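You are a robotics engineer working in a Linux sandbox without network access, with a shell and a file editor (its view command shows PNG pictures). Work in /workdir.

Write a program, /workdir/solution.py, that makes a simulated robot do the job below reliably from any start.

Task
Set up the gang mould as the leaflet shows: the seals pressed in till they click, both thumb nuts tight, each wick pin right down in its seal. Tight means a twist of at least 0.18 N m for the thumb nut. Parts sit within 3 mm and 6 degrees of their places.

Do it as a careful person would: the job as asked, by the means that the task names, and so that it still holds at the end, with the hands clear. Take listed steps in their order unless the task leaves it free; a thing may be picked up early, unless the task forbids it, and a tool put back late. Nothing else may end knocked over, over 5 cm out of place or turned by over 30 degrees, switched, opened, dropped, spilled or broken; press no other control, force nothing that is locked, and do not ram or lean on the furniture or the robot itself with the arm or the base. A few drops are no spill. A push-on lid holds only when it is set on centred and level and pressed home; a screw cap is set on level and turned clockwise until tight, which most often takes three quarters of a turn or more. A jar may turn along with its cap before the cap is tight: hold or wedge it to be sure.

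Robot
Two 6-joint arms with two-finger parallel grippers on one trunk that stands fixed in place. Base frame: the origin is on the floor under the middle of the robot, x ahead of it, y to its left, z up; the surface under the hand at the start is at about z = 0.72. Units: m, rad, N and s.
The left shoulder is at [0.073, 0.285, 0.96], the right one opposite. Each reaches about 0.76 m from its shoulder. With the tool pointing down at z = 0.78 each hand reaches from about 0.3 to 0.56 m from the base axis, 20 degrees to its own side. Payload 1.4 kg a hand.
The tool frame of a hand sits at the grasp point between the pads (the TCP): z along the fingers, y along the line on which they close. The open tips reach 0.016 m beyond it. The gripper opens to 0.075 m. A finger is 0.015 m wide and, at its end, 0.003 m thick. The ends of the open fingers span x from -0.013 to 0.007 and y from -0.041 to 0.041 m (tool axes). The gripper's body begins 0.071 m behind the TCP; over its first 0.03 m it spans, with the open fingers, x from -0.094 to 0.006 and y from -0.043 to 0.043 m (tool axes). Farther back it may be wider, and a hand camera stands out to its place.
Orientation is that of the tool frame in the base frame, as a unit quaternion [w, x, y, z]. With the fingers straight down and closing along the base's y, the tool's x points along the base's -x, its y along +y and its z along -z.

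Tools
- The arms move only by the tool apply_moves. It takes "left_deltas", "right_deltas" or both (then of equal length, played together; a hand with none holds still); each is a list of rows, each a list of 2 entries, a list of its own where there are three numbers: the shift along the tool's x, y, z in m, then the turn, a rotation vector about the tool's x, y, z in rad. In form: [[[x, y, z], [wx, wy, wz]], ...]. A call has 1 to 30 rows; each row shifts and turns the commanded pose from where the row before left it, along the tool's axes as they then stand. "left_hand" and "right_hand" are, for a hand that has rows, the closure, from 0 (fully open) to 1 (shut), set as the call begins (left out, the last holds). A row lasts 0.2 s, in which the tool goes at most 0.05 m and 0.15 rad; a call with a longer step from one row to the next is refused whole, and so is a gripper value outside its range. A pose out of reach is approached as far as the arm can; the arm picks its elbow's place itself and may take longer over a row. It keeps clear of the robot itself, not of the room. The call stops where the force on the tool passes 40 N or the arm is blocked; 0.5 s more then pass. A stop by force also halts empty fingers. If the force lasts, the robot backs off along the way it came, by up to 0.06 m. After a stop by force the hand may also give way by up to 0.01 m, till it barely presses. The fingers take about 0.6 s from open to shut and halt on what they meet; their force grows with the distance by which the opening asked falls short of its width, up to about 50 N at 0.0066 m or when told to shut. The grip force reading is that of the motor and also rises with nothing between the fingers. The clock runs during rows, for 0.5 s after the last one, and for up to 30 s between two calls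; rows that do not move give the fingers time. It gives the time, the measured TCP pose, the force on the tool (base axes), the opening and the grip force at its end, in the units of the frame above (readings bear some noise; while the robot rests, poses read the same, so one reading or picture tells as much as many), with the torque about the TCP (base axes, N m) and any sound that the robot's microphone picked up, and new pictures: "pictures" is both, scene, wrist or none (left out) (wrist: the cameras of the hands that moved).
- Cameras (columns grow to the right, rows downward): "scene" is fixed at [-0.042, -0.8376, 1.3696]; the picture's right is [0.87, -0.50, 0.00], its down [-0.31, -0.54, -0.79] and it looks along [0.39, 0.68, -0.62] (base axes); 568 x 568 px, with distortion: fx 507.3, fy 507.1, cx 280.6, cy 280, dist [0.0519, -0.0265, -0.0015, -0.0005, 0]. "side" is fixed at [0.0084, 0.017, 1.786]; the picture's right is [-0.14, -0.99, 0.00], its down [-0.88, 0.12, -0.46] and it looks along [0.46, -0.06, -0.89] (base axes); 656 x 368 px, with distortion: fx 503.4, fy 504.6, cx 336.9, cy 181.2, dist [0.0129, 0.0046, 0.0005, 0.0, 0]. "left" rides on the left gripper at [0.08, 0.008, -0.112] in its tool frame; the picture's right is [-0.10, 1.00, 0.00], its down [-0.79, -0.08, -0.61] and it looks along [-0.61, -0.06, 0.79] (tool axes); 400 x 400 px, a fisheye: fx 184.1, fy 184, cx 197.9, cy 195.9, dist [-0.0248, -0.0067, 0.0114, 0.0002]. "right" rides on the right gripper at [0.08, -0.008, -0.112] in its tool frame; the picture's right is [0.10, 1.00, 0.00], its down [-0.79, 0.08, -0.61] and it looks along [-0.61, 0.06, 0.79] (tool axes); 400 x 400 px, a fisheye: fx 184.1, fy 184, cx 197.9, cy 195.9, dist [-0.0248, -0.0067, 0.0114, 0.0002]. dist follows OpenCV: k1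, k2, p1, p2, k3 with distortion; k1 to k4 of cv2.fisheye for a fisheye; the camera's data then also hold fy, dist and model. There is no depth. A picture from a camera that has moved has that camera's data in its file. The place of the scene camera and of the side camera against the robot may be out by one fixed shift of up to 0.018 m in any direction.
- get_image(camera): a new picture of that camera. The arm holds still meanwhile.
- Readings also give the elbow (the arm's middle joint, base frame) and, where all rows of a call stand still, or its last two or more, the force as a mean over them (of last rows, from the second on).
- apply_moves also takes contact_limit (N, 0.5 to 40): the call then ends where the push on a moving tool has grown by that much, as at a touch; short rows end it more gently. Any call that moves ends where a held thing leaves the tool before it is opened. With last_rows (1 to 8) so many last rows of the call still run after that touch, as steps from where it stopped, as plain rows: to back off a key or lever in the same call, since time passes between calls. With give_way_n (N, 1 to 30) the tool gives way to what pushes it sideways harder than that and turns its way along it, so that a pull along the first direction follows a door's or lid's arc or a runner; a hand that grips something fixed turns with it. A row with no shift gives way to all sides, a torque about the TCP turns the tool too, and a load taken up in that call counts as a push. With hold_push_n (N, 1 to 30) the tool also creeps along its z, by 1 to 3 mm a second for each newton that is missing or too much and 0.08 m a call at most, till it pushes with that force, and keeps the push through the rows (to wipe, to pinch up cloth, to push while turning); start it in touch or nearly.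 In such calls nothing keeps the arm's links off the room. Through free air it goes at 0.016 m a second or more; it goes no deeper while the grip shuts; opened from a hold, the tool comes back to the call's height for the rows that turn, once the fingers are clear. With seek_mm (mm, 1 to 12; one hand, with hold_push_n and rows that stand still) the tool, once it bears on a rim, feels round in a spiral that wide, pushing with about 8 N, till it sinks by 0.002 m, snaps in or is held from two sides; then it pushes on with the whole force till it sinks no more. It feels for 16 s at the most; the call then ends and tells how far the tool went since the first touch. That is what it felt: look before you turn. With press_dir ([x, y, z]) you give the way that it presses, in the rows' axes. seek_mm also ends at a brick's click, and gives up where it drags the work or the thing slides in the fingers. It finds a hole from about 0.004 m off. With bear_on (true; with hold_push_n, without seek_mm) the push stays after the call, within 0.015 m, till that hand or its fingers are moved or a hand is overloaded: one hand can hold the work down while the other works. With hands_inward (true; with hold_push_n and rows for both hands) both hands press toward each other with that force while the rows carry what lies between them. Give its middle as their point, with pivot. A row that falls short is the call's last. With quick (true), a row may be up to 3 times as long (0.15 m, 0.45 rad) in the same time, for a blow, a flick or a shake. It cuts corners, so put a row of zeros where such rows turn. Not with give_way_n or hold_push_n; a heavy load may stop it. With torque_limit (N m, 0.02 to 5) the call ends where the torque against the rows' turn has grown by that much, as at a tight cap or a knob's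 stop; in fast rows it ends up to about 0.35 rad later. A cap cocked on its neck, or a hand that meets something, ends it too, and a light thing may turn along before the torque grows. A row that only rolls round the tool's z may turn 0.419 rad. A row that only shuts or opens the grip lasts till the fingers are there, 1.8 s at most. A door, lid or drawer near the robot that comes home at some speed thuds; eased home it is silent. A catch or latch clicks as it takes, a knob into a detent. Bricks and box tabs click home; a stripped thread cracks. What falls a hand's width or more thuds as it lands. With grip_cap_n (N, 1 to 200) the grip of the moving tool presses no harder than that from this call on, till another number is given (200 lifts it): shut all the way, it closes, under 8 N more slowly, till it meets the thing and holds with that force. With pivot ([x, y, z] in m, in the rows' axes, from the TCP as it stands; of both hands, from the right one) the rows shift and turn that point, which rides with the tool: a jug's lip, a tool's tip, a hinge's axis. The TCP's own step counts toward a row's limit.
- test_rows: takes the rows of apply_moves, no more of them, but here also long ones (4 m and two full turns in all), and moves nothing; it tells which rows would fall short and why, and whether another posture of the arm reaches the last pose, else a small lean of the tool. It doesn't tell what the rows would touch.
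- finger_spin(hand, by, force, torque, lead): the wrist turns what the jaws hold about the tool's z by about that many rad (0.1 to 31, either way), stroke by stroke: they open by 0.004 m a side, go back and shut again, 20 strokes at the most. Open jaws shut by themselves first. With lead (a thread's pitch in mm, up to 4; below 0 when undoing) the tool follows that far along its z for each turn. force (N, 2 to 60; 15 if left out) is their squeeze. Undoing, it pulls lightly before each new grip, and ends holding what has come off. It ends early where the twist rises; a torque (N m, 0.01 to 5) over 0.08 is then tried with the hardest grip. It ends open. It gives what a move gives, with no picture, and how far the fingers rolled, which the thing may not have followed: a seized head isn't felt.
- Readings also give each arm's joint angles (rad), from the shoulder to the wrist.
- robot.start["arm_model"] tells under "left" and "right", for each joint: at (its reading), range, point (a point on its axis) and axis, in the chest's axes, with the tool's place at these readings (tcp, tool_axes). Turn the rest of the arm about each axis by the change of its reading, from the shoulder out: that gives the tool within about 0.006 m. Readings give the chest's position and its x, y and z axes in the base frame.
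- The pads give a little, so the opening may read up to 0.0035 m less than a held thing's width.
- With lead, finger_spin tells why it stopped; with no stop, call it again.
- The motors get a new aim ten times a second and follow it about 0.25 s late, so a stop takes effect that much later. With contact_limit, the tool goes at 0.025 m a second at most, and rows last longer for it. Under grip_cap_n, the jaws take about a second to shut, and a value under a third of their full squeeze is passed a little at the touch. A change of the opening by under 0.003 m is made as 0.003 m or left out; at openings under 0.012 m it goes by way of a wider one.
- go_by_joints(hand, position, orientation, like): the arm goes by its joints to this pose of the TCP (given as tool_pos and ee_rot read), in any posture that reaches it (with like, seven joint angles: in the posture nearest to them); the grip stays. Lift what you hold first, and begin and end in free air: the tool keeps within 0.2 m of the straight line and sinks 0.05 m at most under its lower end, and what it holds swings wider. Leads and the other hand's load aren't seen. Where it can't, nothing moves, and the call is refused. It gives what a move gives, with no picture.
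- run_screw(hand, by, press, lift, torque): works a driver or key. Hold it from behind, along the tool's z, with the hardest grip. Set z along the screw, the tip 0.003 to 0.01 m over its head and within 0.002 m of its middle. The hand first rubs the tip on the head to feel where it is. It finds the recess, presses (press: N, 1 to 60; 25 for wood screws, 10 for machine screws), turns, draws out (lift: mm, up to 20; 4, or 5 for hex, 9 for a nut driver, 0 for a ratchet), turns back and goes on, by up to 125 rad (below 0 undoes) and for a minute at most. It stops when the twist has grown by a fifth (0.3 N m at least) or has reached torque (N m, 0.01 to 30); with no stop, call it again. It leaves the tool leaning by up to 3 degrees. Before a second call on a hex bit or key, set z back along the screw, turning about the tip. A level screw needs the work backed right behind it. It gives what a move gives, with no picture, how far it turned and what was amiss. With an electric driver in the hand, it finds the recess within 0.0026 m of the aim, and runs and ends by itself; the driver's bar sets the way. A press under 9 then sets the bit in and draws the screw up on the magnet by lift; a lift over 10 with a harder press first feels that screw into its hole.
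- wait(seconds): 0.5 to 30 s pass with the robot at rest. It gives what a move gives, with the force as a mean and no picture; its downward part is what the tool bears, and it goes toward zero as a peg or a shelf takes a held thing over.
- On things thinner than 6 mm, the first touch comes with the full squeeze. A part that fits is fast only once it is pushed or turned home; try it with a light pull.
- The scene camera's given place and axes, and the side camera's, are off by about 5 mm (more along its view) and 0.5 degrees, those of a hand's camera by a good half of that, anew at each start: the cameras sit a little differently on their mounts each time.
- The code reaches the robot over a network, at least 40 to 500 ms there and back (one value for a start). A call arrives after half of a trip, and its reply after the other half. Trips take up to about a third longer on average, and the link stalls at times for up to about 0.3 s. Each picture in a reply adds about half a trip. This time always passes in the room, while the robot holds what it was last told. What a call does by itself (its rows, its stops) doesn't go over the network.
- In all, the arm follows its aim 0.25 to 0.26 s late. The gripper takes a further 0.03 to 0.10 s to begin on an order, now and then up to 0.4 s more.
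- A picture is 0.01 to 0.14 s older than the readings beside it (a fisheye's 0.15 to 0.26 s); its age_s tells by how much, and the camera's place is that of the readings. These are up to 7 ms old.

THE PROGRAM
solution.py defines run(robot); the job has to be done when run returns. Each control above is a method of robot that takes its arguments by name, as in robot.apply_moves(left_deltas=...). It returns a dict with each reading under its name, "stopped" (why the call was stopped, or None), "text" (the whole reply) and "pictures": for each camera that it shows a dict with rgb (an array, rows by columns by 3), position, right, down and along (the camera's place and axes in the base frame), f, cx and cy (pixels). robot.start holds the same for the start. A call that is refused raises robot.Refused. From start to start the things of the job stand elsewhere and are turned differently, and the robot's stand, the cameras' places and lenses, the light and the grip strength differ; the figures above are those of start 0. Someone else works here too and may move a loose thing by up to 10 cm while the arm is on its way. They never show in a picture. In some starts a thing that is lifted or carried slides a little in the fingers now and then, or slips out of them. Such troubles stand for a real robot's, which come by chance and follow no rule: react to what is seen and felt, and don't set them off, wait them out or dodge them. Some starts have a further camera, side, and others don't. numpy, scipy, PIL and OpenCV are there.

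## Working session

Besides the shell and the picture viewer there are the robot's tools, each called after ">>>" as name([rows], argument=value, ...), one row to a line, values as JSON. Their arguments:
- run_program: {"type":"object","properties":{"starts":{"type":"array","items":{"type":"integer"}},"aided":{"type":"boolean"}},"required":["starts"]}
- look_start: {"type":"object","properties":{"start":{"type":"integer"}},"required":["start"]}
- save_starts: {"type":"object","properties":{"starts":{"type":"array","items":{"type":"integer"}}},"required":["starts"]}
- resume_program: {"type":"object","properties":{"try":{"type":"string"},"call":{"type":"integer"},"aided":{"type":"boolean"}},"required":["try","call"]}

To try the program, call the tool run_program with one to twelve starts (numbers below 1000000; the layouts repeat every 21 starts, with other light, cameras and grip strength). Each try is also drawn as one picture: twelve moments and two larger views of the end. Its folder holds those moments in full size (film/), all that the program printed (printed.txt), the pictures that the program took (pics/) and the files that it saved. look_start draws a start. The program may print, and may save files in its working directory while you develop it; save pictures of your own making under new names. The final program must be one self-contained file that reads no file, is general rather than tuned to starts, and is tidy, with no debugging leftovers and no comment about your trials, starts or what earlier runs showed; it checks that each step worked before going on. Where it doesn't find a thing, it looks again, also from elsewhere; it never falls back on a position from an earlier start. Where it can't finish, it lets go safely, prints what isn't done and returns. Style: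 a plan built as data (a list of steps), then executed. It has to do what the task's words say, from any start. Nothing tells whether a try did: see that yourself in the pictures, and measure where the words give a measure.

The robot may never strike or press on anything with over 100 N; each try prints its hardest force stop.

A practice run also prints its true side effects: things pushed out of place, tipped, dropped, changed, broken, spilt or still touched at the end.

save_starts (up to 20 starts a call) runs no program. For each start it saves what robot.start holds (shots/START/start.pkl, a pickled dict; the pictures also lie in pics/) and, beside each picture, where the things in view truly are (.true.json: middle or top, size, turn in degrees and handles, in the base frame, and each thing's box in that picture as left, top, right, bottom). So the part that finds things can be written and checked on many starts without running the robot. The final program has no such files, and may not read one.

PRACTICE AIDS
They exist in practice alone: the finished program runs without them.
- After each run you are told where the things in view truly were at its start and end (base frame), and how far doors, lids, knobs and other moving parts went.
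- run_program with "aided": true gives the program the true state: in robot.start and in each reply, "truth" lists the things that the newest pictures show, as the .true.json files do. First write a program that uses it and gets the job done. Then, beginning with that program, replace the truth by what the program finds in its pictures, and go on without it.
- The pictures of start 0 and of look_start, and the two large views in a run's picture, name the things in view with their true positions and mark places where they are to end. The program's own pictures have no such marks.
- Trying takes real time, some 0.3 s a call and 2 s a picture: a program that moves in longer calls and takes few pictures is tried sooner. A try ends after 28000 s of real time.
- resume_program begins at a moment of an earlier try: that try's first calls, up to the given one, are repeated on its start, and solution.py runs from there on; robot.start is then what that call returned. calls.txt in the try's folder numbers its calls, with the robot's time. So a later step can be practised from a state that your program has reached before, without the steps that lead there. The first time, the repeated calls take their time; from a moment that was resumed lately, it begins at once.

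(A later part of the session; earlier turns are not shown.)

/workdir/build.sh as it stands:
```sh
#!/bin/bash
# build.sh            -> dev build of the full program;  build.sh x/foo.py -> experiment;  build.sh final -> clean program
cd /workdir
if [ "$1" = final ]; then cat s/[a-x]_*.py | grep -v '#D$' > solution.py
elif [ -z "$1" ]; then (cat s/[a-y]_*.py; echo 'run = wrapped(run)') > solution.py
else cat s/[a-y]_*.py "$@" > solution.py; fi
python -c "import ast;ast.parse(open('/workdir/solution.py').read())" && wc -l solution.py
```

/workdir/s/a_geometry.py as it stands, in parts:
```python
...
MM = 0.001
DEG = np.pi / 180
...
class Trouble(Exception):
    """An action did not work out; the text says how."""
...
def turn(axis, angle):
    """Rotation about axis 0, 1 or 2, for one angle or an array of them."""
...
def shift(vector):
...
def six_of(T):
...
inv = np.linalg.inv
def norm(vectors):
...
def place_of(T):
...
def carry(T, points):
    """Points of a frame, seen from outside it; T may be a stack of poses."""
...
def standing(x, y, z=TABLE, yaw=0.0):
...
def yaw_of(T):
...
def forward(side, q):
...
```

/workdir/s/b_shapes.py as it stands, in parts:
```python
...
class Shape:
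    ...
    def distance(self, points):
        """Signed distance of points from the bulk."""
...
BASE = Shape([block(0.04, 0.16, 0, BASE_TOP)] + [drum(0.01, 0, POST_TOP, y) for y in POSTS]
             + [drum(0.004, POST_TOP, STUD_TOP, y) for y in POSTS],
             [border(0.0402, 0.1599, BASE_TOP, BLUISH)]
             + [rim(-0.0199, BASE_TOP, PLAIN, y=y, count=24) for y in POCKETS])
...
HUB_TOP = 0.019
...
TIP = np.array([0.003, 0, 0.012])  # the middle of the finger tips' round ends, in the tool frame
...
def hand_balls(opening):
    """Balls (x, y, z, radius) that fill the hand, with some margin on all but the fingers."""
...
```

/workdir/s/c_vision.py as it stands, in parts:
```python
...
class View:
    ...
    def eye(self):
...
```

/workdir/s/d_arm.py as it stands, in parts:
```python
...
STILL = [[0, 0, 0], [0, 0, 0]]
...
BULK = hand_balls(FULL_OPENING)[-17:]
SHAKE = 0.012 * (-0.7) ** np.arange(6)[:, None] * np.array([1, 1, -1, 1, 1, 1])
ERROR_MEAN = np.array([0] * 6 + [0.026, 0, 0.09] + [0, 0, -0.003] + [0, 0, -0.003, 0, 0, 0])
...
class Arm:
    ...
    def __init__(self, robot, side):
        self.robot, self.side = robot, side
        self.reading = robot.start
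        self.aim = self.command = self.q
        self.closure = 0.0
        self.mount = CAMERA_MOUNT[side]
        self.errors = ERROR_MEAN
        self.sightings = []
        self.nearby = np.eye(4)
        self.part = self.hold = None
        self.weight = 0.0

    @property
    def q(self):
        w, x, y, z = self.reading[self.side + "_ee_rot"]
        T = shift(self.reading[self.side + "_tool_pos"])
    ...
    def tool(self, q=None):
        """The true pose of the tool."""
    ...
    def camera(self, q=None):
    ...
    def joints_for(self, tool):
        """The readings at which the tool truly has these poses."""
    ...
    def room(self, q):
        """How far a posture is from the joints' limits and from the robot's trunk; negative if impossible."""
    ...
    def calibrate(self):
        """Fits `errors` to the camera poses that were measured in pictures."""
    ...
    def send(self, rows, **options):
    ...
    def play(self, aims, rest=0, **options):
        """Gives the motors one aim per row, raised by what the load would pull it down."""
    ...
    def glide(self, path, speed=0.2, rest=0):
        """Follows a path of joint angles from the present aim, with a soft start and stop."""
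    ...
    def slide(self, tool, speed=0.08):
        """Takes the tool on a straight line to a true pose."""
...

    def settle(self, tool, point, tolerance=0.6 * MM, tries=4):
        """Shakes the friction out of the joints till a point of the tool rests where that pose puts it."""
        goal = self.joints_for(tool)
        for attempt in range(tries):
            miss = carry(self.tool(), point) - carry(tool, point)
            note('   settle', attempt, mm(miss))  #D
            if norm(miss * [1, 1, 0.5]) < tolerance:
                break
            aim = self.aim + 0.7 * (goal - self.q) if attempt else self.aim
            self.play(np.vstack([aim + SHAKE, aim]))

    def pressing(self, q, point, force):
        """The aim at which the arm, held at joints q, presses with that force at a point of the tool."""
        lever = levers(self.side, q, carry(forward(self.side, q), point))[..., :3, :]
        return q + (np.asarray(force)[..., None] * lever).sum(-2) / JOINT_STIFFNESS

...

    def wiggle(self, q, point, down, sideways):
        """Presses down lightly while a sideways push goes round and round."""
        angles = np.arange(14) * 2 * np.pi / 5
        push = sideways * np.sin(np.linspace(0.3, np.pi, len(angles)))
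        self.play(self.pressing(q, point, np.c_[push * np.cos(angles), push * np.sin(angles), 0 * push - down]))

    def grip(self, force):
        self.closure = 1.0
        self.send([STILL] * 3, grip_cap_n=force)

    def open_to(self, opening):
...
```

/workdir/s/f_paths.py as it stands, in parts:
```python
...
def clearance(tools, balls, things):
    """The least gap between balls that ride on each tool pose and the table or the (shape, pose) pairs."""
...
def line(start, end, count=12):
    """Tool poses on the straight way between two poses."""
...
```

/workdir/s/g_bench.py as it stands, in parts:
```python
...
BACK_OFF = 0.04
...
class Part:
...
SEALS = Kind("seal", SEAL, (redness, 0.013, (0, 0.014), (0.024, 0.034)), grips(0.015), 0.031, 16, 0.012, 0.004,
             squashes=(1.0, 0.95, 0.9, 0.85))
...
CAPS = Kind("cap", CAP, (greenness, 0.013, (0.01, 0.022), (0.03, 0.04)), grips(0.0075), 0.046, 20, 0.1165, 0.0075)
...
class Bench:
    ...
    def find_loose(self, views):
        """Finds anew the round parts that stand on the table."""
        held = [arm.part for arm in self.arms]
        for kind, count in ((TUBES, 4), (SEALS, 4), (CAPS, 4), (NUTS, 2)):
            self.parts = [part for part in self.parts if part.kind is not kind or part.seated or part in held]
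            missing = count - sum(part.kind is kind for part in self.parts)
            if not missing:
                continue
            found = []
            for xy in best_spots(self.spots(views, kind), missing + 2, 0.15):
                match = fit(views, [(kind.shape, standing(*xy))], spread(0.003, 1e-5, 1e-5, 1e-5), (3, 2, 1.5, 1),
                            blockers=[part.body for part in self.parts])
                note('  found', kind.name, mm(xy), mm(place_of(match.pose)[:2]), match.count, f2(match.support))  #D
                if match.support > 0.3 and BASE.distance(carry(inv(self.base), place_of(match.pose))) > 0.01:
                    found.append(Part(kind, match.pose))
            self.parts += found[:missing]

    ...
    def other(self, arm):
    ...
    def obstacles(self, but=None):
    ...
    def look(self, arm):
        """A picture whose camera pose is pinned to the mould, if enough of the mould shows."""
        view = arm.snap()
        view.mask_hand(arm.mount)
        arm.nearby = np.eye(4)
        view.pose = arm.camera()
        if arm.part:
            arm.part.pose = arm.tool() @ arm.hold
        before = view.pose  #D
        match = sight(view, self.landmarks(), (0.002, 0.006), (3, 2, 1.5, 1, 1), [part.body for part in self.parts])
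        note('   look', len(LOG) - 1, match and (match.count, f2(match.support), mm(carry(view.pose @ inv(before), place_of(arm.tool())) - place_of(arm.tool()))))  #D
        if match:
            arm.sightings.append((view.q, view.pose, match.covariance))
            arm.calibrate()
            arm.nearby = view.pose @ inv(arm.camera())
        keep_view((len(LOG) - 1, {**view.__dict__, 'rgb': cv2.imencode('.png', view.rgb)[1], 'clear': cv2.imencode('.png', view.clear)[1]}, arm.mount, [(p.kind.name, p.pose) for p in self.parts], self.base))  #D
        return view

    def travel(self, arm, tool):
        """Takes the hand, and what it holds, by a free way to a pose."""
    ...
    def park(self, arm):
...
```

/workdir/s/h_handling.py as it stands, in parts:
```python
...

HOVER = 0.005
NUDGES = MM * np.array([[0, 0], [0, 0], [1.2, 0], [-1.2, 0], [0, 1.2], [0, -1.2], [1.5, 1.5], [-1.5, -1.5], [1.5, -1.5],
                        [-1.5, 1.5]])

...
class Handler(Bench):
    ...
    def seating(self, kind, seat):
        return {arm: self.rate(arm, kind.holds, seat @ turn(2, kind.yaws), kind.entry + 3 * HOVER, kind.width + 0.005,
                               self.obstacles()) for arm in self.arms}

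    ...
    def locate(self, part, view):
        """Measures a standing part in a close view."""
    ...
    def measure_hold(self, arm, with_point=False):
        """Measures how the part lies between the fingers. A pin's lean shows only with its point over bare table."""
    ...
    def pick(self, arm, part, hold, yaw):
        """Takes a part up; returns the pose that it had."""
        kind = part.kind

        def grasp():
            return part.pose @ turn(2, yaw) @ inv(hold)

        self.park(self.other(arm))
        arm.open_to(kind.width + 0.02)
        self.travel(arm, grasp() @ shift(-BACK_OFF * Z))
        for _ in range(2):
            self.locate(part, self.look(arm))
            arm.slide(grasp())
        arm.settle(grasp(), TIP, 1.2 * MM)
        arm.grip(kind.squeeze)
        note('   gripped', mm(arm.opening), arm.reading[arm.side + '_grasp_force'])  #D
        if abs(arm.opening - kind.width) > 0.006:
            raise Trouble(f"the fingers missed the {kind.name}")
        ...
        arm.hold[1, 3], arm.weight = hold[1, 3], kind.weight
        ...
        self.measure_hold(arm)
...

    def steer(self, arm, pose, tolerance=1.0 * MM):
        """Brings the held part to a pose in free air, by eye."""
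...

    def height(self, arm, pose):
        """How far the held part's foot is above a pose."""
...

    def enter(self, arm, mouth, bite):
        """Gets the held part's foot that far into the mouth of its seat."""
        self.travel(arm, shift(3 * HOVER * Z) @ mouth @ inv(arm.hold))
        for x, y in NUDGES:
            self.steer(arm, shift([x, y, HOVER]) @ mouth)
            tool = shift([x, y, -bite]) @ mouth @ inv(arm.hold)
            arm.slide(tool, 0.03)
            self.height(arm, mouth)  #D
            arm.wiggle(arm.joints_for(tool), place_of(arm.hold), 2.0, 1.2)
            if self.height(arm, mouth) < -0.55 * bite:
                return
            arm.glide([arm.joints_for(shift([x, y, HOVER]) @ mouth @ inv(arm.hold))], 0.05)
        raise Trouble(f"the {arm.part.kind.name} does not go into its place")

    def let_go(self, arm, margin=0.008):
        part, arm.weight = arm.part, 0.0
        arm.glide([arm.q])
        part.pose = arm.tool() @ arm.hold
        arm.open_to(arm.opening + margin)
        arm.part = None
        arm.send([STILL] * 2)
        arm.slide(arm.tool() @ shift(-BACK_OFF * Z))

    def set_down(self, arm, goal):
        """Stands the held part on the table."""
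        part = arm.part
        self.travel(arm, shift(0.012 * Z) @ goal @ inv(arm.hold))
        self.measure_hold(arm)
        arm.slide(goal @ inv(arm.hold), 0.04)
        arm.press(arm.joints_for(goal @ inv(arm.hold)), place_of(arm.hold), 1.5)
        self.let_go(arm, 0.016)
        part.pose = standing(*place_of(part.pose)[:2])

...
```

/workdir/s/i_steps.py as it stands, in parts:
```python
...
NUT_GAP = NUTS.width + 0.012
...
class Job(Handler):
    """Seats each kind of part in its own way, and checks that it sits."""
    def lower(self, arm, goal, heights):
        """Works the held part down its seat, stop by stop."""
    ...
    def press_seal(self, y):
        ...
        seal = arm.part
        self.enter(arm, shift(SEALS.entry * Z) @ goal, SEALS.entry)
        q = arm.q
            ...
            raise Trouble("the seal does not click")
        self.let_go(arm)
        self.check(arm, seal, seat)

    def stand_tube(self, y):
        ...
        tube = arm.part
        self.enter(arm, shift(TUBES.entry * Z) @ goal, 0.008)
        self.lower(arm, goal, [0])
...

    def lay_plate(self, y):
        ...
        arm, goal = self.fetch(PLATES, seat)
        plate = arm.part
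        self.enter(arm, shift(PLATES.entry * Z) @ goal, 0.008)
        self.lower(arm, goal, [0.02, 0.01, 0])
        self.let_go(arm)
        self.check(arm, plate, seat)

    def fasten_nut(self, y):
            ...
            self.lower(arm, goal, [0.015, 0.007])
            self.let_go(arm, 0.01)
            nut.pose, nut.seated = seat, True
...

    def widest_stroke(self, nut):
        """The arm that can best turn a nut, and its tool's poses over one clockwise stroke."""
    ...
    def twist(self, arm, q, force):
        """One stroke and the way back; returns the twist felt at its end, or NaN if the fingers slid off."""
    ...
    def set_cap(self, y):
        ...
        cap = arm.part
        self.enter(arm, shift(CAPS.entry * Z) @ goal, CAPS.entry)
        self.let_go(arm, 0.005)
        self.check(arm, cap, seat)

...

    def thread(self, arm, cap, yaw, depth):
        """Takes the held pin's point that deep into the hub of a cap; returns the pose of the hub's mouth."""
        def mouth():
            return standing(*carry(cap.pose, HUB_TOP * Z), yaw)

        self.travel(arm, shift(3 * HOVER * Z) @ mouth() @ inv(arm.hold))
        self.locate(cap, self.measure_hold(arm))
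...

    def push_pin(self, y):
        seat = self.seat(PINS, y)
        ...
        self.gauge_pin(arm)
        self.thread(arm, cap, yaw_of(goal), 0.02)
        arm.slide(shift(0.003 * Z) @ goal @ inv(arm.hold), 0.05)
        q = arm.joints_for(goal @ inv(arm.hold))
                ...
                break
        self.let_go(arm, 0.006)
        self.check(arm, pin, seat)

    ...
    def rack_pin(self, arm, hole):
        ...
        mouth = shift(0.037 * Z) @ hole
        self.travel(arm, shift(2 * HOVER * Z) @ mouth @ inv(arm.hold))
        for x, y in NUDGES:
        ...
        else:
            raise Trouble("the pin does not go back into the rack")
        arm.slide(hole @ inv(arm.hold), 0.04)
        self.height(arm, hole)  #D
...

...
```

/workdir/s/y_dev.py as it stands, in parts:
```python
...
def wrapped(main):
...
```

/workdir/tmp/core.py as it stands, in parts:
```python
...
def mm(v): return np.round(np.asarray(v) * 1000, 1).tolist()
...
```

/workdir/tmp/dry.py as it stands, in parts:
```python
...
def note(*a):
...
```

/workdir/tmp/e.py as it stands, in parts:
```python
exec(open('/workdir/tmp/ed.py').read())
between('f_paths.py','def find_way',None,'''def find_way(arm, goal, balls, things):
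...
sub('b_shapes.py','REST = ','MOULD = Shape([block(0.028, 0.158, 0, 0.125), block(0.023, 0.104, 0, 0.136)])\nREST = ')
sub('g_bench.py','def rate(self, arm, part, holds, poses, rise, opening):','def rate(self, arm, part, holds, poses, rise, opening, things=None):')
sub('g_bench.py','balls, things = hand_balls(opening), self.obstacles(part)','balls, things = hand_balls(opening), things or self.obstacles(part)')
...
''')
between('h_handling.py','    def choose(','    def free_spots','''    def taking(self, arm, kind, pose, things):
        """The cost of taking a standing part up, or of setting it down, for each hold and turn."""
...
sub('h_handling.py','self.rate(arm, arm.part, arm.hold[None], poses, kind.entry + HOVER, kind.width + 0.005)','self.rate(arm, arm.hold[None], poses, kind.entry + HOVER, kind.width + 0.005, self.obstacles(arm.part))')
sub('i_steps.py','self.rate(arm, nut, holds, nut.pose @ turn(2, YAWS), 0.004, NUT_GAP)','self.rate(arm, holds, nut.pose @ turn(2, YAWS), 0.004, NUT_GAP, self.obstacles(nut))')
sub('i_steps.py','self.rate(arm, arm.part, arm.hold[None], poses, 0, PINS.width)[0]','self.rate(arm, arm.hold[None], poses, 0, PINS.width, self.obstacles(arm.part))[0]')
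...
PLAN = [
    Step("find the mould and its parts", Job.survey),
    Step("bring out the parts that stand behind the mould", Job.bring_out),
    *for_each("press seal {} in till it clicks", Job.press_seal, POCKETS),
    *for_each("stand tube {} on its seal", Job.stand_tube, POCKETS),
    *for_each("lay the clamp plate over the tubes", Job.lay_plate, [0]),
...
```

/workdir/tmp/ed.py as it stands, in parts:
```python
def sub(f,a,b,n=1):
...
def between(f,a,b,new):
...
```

View /workdir/tmp/a.png

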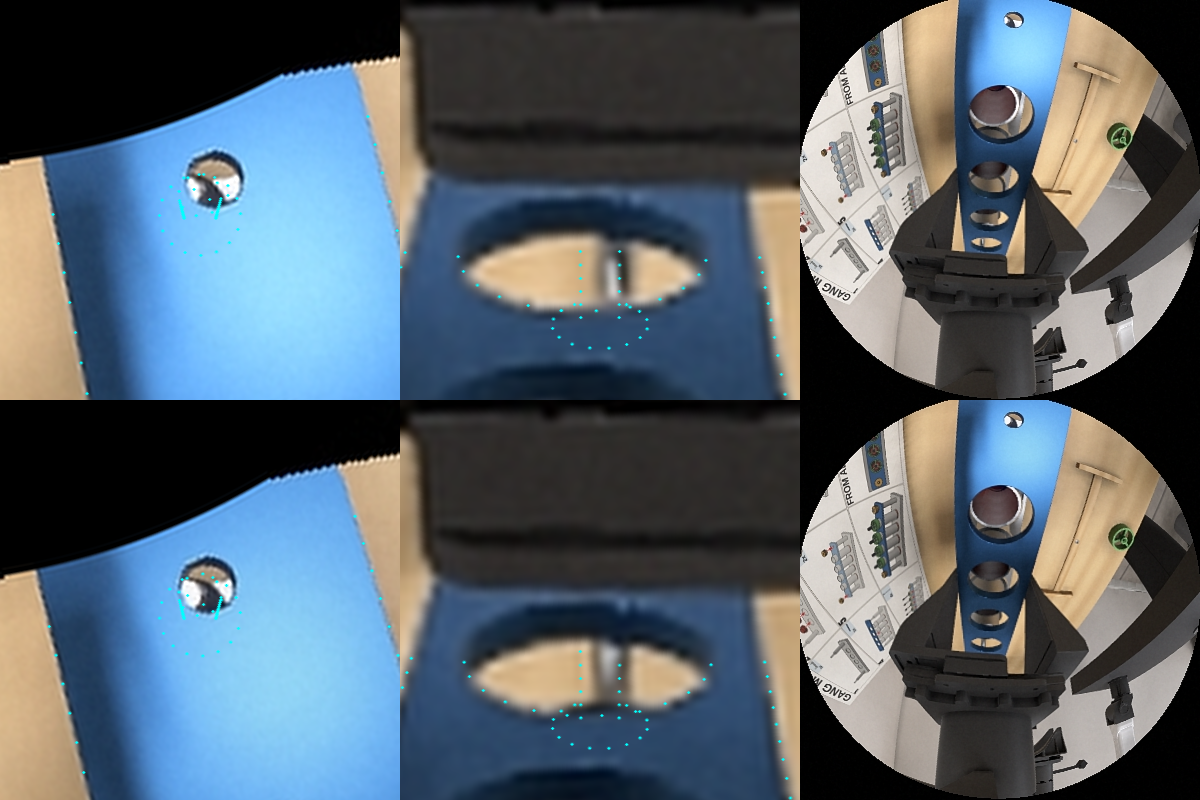

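```bash
cd /workdir
cat tmp/dry.py; cat > tmp/e1.py <<'EOF'
exec(open('/workdir/tmp/ed.py').read())
sub('d_arm.py','''SHAKE = 0.012 *''','''SLACK = np.array([0.008, 0.014, 0.014, 0.012, -0.01, 0.01])  # more than a joint's aim can move before the joint follows
SHAKE = 0.012 *''')
sub('d_arm.py','''        self.weight = 0.0

    @property
    def q''','''        self.weight = 0.0
        self.trails = []

    @property
    def q''')
between('d_arm.py','    def settle(','    def pressing(','''    def settle(self, tool, tolerance=1.3 * MM):
        """Shakes the friction out of the joints till the finger tips rest where that pose puts them."""
        goal, trails = self.joints_for(tool), []
        while len(trails) < 4 and norm((carry(self.tool(), TIP) - carry(tool, TIP)) * [1, 1, 0.7]) > tolerance:
            aim = goal + np.sum(trails, 0) / (len(trails) + 1)
            self.play(np.vstack([aim + SHAKE, aim]))
            trails.append(aim - self.q)
        note('   settle', len(trails), mm(carry(self.tool(), TIP) - carry(tool, TIP)))  #D

    @property
    def trail(self):
        """How far the joints have lately stayed behind their aim on the way down."""
        return np.mean(self.trails[-5:], 0) if self.trails else np.zeros(6)

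    def come_down(self, tool, rise=0.014):
        """Rises and comes down to a true pose with all joints sliding, so that they trail alike each time."""
        goal = self.joints_for(tool)
        above = self.joints_for(shift(rise * Z) @ tool) - goal
        sense = np.where([0, 1, 1, 1, 0, 0], np.sign(above), np.sign(SLACK))
        start = sense * np.maximum(abs(above), abs(SLACK))
        self.play(goal + self.trail + np.vstack([above, np.outer([1, 0.65, 0.35, 0.12, 0], start)]))
        self.trails.append(self.aim - self.q)

    def go_on_down(self, tool, speed=0.015):
        """Carries on straight down from where `come_down` ended."""
        self.glide(self.joints_for(line(self.tool(self.aim - self.trail), tool)) + self.trail, speed)

''')
between('d_arm.py','    def wiggle(','    def grip(','''    def wiggle(self, q, point, down, sideways):
        """Presses down lightly while a sideways push goes round and round and the wrist turns to and fro."""
        rows = np.arange(14)
        swell = np.sin(np.linspace(0.3, np.pi, len(rows)))
        push, angles = sideways * swell, rows * 2 * np.pi / 5
        aims = self.pressing(q, point, np.c_[push * np.cos(angles), push * np.sin(angles), 0 * push - down])
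        aims[:, 5] += 0.022 * swell * np.sin(rows * 2 * np.pi / 3.5)
        self.play(aims)

''')
sub('g_bench.py','''        arm.nearby = np.eye(4)
        view.pose = arm.camera()
''','''        view.pose = arm.camera()
''')
sub('g_bench.py','''            arm.calibrate()
            arm.nearby = view.pose @ inv(arm.camera())''','''            arm.calibrate()
            arm.nearby = np.eye(4)
            arm.nearby = view.pose @ inv(arm.camera())''')
sub('g_bench.py','''        arm.nearby = np.eye(4)
        if arm.room(arm.joints_for(tool)) < -0.07:''','''        step = six_of(inv(arm.tool()) @ tool)
        if norm(step[:3]) > 0.1 or norm(step[3:]) > 0.3:
            arm.nearby = np.eye(4)
        if arm.room(arm.joints_for(tool)) < -0.07:''')
sub('g_bench.py','''                if match.support > 0.3 and BASE.distance(carry(inv(self.base), place_of(match.pose))) > 0.01:
                    found.append(Part(kind, match.pose))''','''                taken = [(BASE, self.base)] + [part.body for part in self.parts + found if part not in held]
                if match.support > 0.3 and clearance(match.pose, np.array([[0, 0, 0.01, 0]]), taken) > 0.008:
                    found.append(Part(kind, match.pose))''')
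sub('h_handling.py','HOVER = 0.005\n','HOVER = 0.006\n')
sub('h_handling.py','''NUDGES = MM * np.array([[0, 0], [0, 0], [1.2, 0], [-1.2, 0], [0, 1.2], [0, -1.2], [1.5, 1.5], [-1.5, -1.5], [1.5, -1.5],
                        [-1.5, 1.5]])''','''NUDGES = [MM * max(k - 1, 0) ** 0.5 * 0.7 * np.array([np.cos(2.4 * k), np.sin(2.4 * k), 0]) for k in range(16)]''')
sub('h_handling.py','arm.settle(grasp(), TIP, 1.2 * MM)','arm.settle(grasp())')
between('h_handling.py','    def steer(','    def height(','''    def hover(self, arm, mouth):
        """Brings the held part over the mouth of its seat, and takes a picture there."""
        self.travel(arm, shift(4 * HOVER * Z) @ mouth @ inv(arm.hold))
        arm.trails = []
        arm.come_down(shift(2 * HOVER * Z) @ mouth @ inv(arm.hold))
        return self.measure_hold(arm)

    def peck(self, arm, mouth, depth, tolerance=1.2 * MM):
        """Comes down over a mouth till the held part is true to it, then goes that far below it."""
        for _ in range(4):
            arm.come_down(shift(HOVER * Z) @ mouth @ inv(arm.hold))
            miss = carry(arm.tool(), place_of(arm.hold)) - place_of(mouth)
            note('   over', mm(miss), mm(six_of(inv(mouth) @ arm.tool() @ arm.hold)[3:]))  #D
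            if norm(miss[:2]) < tolerance:
                break
        arm.go_on_down(shift(-depth * Z) @ mouth @ inv(arm.hold))

''')
between('h_handling.py','    def enter(','    def set_down(','''    def enter(self, arm, mouth, bite):
        """Gets the held part's foot that far into the mouth of its seat, trying ever farther from the middle."""
        self.hover(arm, mouth)
        for number, nudge in enumerate(NUDGES, 1):
            self.peck(arm, shift(nudge) @ mouth, 0.004)
            sunk = shift(nudge + (self.height(arm, mouth) - 0.002) * Z) @ mouth
            arm.wiggle(arm.joints_for(sunk @ inv(arm.hold)), place_of(arm.hold), 2.2, 1.2)
            if self.height(arm, mouth) < -bite:
                return
            if number % 3 == 0:
                arm.come_down(shift(2 * HOVER * Z) @ mouth @ inv(arm.hold))
                self.measure_hold(arm)
        raise Trouble(f"the {arm.part.kind.name} does not go into its place")

    def let_go(self, arm):
        """Opens the fingers as wide as the things nearby allow, and backs the hand off."""
        part, arm.weight = arm.part, 0.0
        arm.glide([arm.q])
        part.pose = arm.tool() @ arm.hold
        way = arm.tool() @ shift(np.linspace(0, -BACK_OFF, 5)[:, None] * Z)
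        margins = np.arange(0.02, 0.004, -0.003)
        gaps = [clearance(way, hand_balls(part.kind.width + margin)[:-17], self.obstacles(part)).min() for margin in margins]
        margin = margins[(np.minimum(gaps, margins / 2) + 0.1 * margins).argmax()]
        note('   let go', mm(margin), mm(gaps))  #D
        arm.open_to(part.kind.width + margin)
        arm.part = None
        arm.send([STILL] * 2)
        arm.slide(way[-1])

''')
sub('h_handling.py','self.let_go(arm, 0.016)','self.let_go(arm)')
sub('h_handling.py','kind.entry + 3 * HOVER, kind.width + 0.005,','kind.entry + 4 * HOVER, kind.width + 0.008,')
sub('i_steps.py','self.enter(arm, shift(SEALS.entry * Z) @ goal, SEALS.entry)','self.enter(arm, shift(SEALS.entry * Z) @ goal, 0.0016)')
sub('i_steps.py','@ goal, 0.008)','@ goal, 0.0045)',0)
sub('i_steps.py','''        plate = arm.part
''','''        plate = arm.part
        self.travel(arm, shift(0.55 * place_of(self.rest - seat) * [1, 1, 0] + 0.06 * Z) @ goal @ inv(arm.hold))
        self.measure_hold(arm)
''')
sub('i_steps.py','self.let_go(arm, 0.01)','self.let_go(arm)')
sub('i_steps.py','''        self.enter(arm, shift(CAPS.entry * Z) @ goal, CAPS.entry)
        self.let_go(arm, 0.005)''','''        self.enter(arm, shift(CAPS.entry * Z) @ goal, 0.004)
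        self.lower(arm, goal, [0])
        self.let_go(arm)''')
between('i_steps.py','    def thread(','    def push_pin(','''    def thread(self, arm, cap, yaw, depth):
        """Takes the held pin's point that deep into the hub of a cap."""
        self.locate(cap, self.hover(arm, standing(*carry(cap.pose, HUB_TOP * Z), yaw)))
        self.peck(arm, standing(*carry(cap.pose, HUB_TOP * Z), yaw), depth, 1.5 * MM)

''')
sub('i_steps.py','''        self.thread(arm, cap, yaw_of(goal), 0.02)
        arm.slide(shift(0.003 * Z) @ goal @ inv(arm.hold), 0.05)''','''        self.thread(arm, cap, yaw_of(goal), 0.015)
        arm.go_on_down(shift(0.003 * Z) @ goal @ inv(arm.hold), 0.05)''')
sub('i_steps.py','self.let_go(arm, 0.006)','self.let_go(arm)')
between('i_steps.py','''        self.travel(arm, shift(2 * HOVER * Z) @ mouth @ inv(arm.hold))''','''        else:
            raise Trouble("the pin does not go back''','''        self.hover(arm, mouth)
        for nudge in NUDGES:
            self.peck(arm, shift(nudge) @ mouth, 0.012)
            if self.height(arm, mouth) < -0.006:
                break
''')
sub('i_steps.py','arm.slide(hole @ inv(arm.hold), 0.04)','arm.go_on_down(hole @ inv(arm.hold), 0.04)')
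EOF
python tmp/e1.py && ./build.sh
```

```text
# dry run of the plan on true layouts with an ideal arm and blind (always agreeing) vision: dry.py layout...
import sys,pickle,os,glob,json,time,numpy as np
src=open('/workdir/solution.py').read(); log=pickle.load(open('/workdir/runs/007_start9/log.pkl','rb')); D='/workdir/tmp/rp%s'%sys.argv[1]; os.makedirs(D,exist_ok=True); os.chdir(D)
exec(src)
def fit(views,things,cov,scales,frame=None,blockers=()): return Match(things[0][1] if frame is None else frame,cov.copy(),100,1.)
def sight(*a,**k): return None
def pull_to_rod_end(*a): return True
def keep_view(v): pass
def checkpoint(*a): pass
View.mask_hand=lambda *a:None
def note(*a):
    if not a[0].startswith(' '): OUT.append(a)
def truths(s):
    out={}
    for f in glob.glob('/workdir/shots/%d/pics/*.true.json'%(s%21)):
        for t in json.load(open(f))['things']: out[(t['name'],tuple(t['centre']))]=t
    return list(out.values())
class Fake:
    class Refused(Exception): pass
    n=0
    start=dict(log[36][2]); last=dict(start); pics={**log[35][2]['pictures'],**[e for e in log[1:] if 'left' in e[2].get('pictures',{})][0][2]['pictures']}
    def __getattr__(s,name):
        def f(**kw):
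            r=dict(s.last); r['stopped']=None; r['text']='heard: snap'; s.n+=1
            for h in SHOULDER:
                if h+'_deltas' in kw:
                    arm=sys._getframe(1).f_locals['self']; T=forward(h,arm.command); k=3 if kw.get('quick') else 1
                    for row in kw[h+'_deltas']: assert norm(row[0])<=.05*k and norm(row[1])<=.15*k,row
                    frames=[]; fr=sys._getframe(1)
                    while fr: frames.append(fr); fr=fr.f_back
                    names=[f.f_code.co_name for f in frames]
                    if names[1]=='play' and not {'press','wiggle'}&set(names):
                        T=forward(h,np.array(frames[1].f_locals['aims'][-1])); x,y,z,w=Rotation.from_matrix(T[:3,:3]).as_quat(); r[h+'_ee_rot']=[w,x,y,z]; r[h+'_tool_pos']=place_of(T)
                    r['pictures']=s.pics; r['clock']+=.2*len(kw[h+'_deltas'])+.5
                    if 'twist' in names: r[h+'_moment']=[0,0,.4*(frames[names.index('twist')].f_locals['force']>0)]
                    if arm.closure<1: r[h+'_gripper_width']=.075*(1-arm.closure)
                    elif 'grip' in names: r[h+'_gripper_width']=[f.f_locals['kind'].width for f in frames if 'kind' in f.f_locals][0]
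            s.last=r; return r
        return f
import signal
def alarm(*a): raise KeyError("timeout "+"".join(traceback.format_stack()[-7:-1]))
signal.signal(signal.SIGALRM,alarm)
for s in map(int,sys.argv[1:]):
    signal.alarm(70); np.random.seed(s)
    OUT=[]; t0=time.time(); robot=Fake(); job=Job(robot); T=truths(s); K={'tip seal':SEALS,'mould tube':TUBES,'centring cap':CAPS}
    for a in job.arms:
        a.errors=0*a.errors; a.aim=a.command=posture(a,*PARK); a.play([a.aim])
    p=[t for t in T if t['name']=='clamp plate'][0]['centre']; job.rest=standing(*p[:2],PLATE_REST); job.base=standing(p[0]+.135,p[1]); job.rack=job.base@shift([.085,-.3,0])
    job.leaflet=job.base@shift([.13 if s==0 else .105,0,0])@LEAFLET_LEAN
    job.parts=[Part(PLATES,job.rest)]+[Part(PINS,job.rack@shift([0,y,.004])) for y in RACK_HOLES]+[Part(K[t['name']],standing(*t['centre'][:2])) for t in T if t['name'] in K]
    for kind,n,side in ((SEALS,4,1),(TUBES,4,1),(CAPS,4,-1),(NUTS,2,-1)):
        while sum(q.kind is kind for q in job.parts)<n:
            xy=np.array([np.random.uniform(.28,.5),side*np.random.uniform(.2,.5)])
            if min(sh.distance(carry(inv(ps),[*xy,.73])) for sh,ps in job.obstacles())>.05: job.parts.append(Part(kind,standing(*xy)))
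    try:
        for step in PLAN[1:]: step.action(job,*step.arguments)
    except Exception as e: OUT.append(("FAIL",step.text,str(e),[f.name for f in traceback.extract_tb(e.__traceback__)][1:]))
    line_=[]
    for o in OUT:
        if o[0]=='move': line_.append('%s%s%.1f/%d%s'%(o[1][0],o[2][0].upper(),o[3][0],o[3][1],'' if o[5] is True else '>'))
        elif o[0]!='stroke': line_.append(str(o))
    print(s,round(robot.last['clock']),round(time.time()-t0),' '.join(line_),flush=True)
1740 solution.py
```

```bash
cd /workdir && cat > x/exp_nut.py <<'EOF'
def wrench(self, arm, nut, tools, force, limit, degrees=48, step=4):
    q = arm.joints_for(nut.pose @ turn(2, -np.arange(0, degrees + 1, step) * DEG) @ inv(nut.pose) @ tools[0])
    arm.grip(force); arm.send([STILL] * 2)
    m0, w0 = arm.reading[arm.side + "_moment"], arm.opening
    try:
        if limit: arm.play(arm.pressing(q[1:], TIP, -Z), torque_limit=limit); how = 'ran'
        else:
            how = []
            for k in q[1:]:
                arm.play([arm.pressing(k, TIP, -Z)]); how.append((arm.reading[arm.side + "_moment"][2], round(1000 * (k - arm.q)[5]), mm(arm.opening)))
    except Trouble as t: how = str(t)
    reached = norm(q - arm.q).argmin()
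    note('  wrench', force, limit, how, 'at', reached * step, m0, arm.reading[arm.side + "_moment"], mm([w0, arm.opening]), arm.reading[arm.side + "_grasp_force"])
    arm.open_to(NUT_GAP)
    arm.play([arm.aim] * 3 + list(q[reached::-3]) + [q[0]], quick=True)

def tighten(self, nut):
    arm, tools = self.widest_stroke(nut)
    self.park(self.other(arm))
    arm.open_to(NUT_GAP)
    self.travel(arm, tools[0] @ shift(-BACK_OFF * Z))
    for _ in range(2):
        self.look(arm)
        arm.slide(tools[0])
    long = arm.joints_for(tools)
    friction = self.twist(arm, long, 0)
    for k in range(300 // len(tools)):
        moment = self.twist(arm, long, 15) - friction
        if k == 3:
            wrench(self, arm, nut, tools, 30, 0.15); wrench(self, arm, nut, tools, 200, 0.25)
        if not moment < 0.11: break
    wrench(self, arm, nut, tools, 30, 0.2)
    wrench(self, arm, nut, tools, 30, 0.25)
    wrench(self, arm, nut, tools, 200, 0.25)
    wrench(self, arm, nut, tools, 200, 0.3)
    wrench(self, arm, nut, tools, 30, 0, 24, 3)
    wrench(self, arm, nut, tools, 200, 0, 30, 3)
    arm.slide(arm.tool() @ shift(-BACK_OFF * Z))
    return arm
Job.tighten = tighten
ATTEMPTS = 1
START = int(os.getcwd().split('start')[-1])
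if START in (9, 10, 28, 22): PLAN[1:] = PLAN[10:13]
else: PLAN[1:] = PLAN[2:4] + PLAN[6:8] + [PLAN[10], PLAN[16], PLAN[15], PLAN[20]]
run = wrapped(run)
EOF
./build.sh && sed -i "s/if 'twist' in names/if 'twist' in names and 'force' in frames[names.index('twist')].f_locals/" tmp/dry.py && python tmp/dry.py 9 3; ./build.sh x/exp_nut.py
```

```text
1740 solution.py
9 321 8 sR0.2/5 sL0.6/20 sL0.5/15 sL0.4/0 tR1.0/30 ('FAIL', 'stand tube 1 on its seal', 'the tube does not go into its place', ['stand_tube', 'enter'])
3 317 8 sL1.1/20 sL0.5/15 sL0.4/0 sL0.4/5 tR0.2/10 ('FAIL', 'stand tube 1 on its seal', 'the tube does not go into its place', ['stand_tube', 'enter'])
1784 solution.py
```

```bash
cd /workdir && python - <<'EOF'
s=open('tmp/dry.py').read()
s=s.replace("""not {'press','wiggle'}&set(names):
                        T=forward(h,np.array(frames[1].f_locals['aims'][-1]));""","""'press' not in names:
                        T=forward(h,np.array(frames[2].f_locals['q'] if 'wiggle' in names else frames[1].f_locals['aims'][-1]));""")
open('tmp/dry.py','w').write(s)
EOF
./build.sh; python tmp/dry.py 9 & python tmp/dry.py 3; wait; ./build.sh x/exp_nut.py
```

```text
1740 solution.py
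3 723 24 sL1.1/20 sL0.5/15 sL0.4/0 sL0.4/5 tR0.2/10 tL0.5/20 tL0.3/15 tL1.4/35 pL0.5/15 nR0.2/10 nR1.7/40 cL0.6/20 cR0.8/25 cR0.6/20 cR0.5/10 pR2.0/45 pR1.5/35 pR1.1/30 pR0.8/25
9 770 26 sR0.2/5 sL0.6/20 sL0.5/15 sL0.4/0 tR1.0/30 tL0.7/25 tL0.5/20 tL1.7/40 pR0.4/10 nR0.1/5 nR1.4/35 cL0.4/15 cR0.6/20 cR0.7/10 ('drag', [1.21, 35.0, 0.0, -10.0], [560.0, -312.0, 724.0], [[76.0, -19.0, 0.0], [55.0, -140.0, 0.0], [-45.0, -150.0, 0.0]]) cR0.3/10 pR1.6/40 pR1.1/30 pR0.8/25 pR0.7/25
1784 solution.py
```

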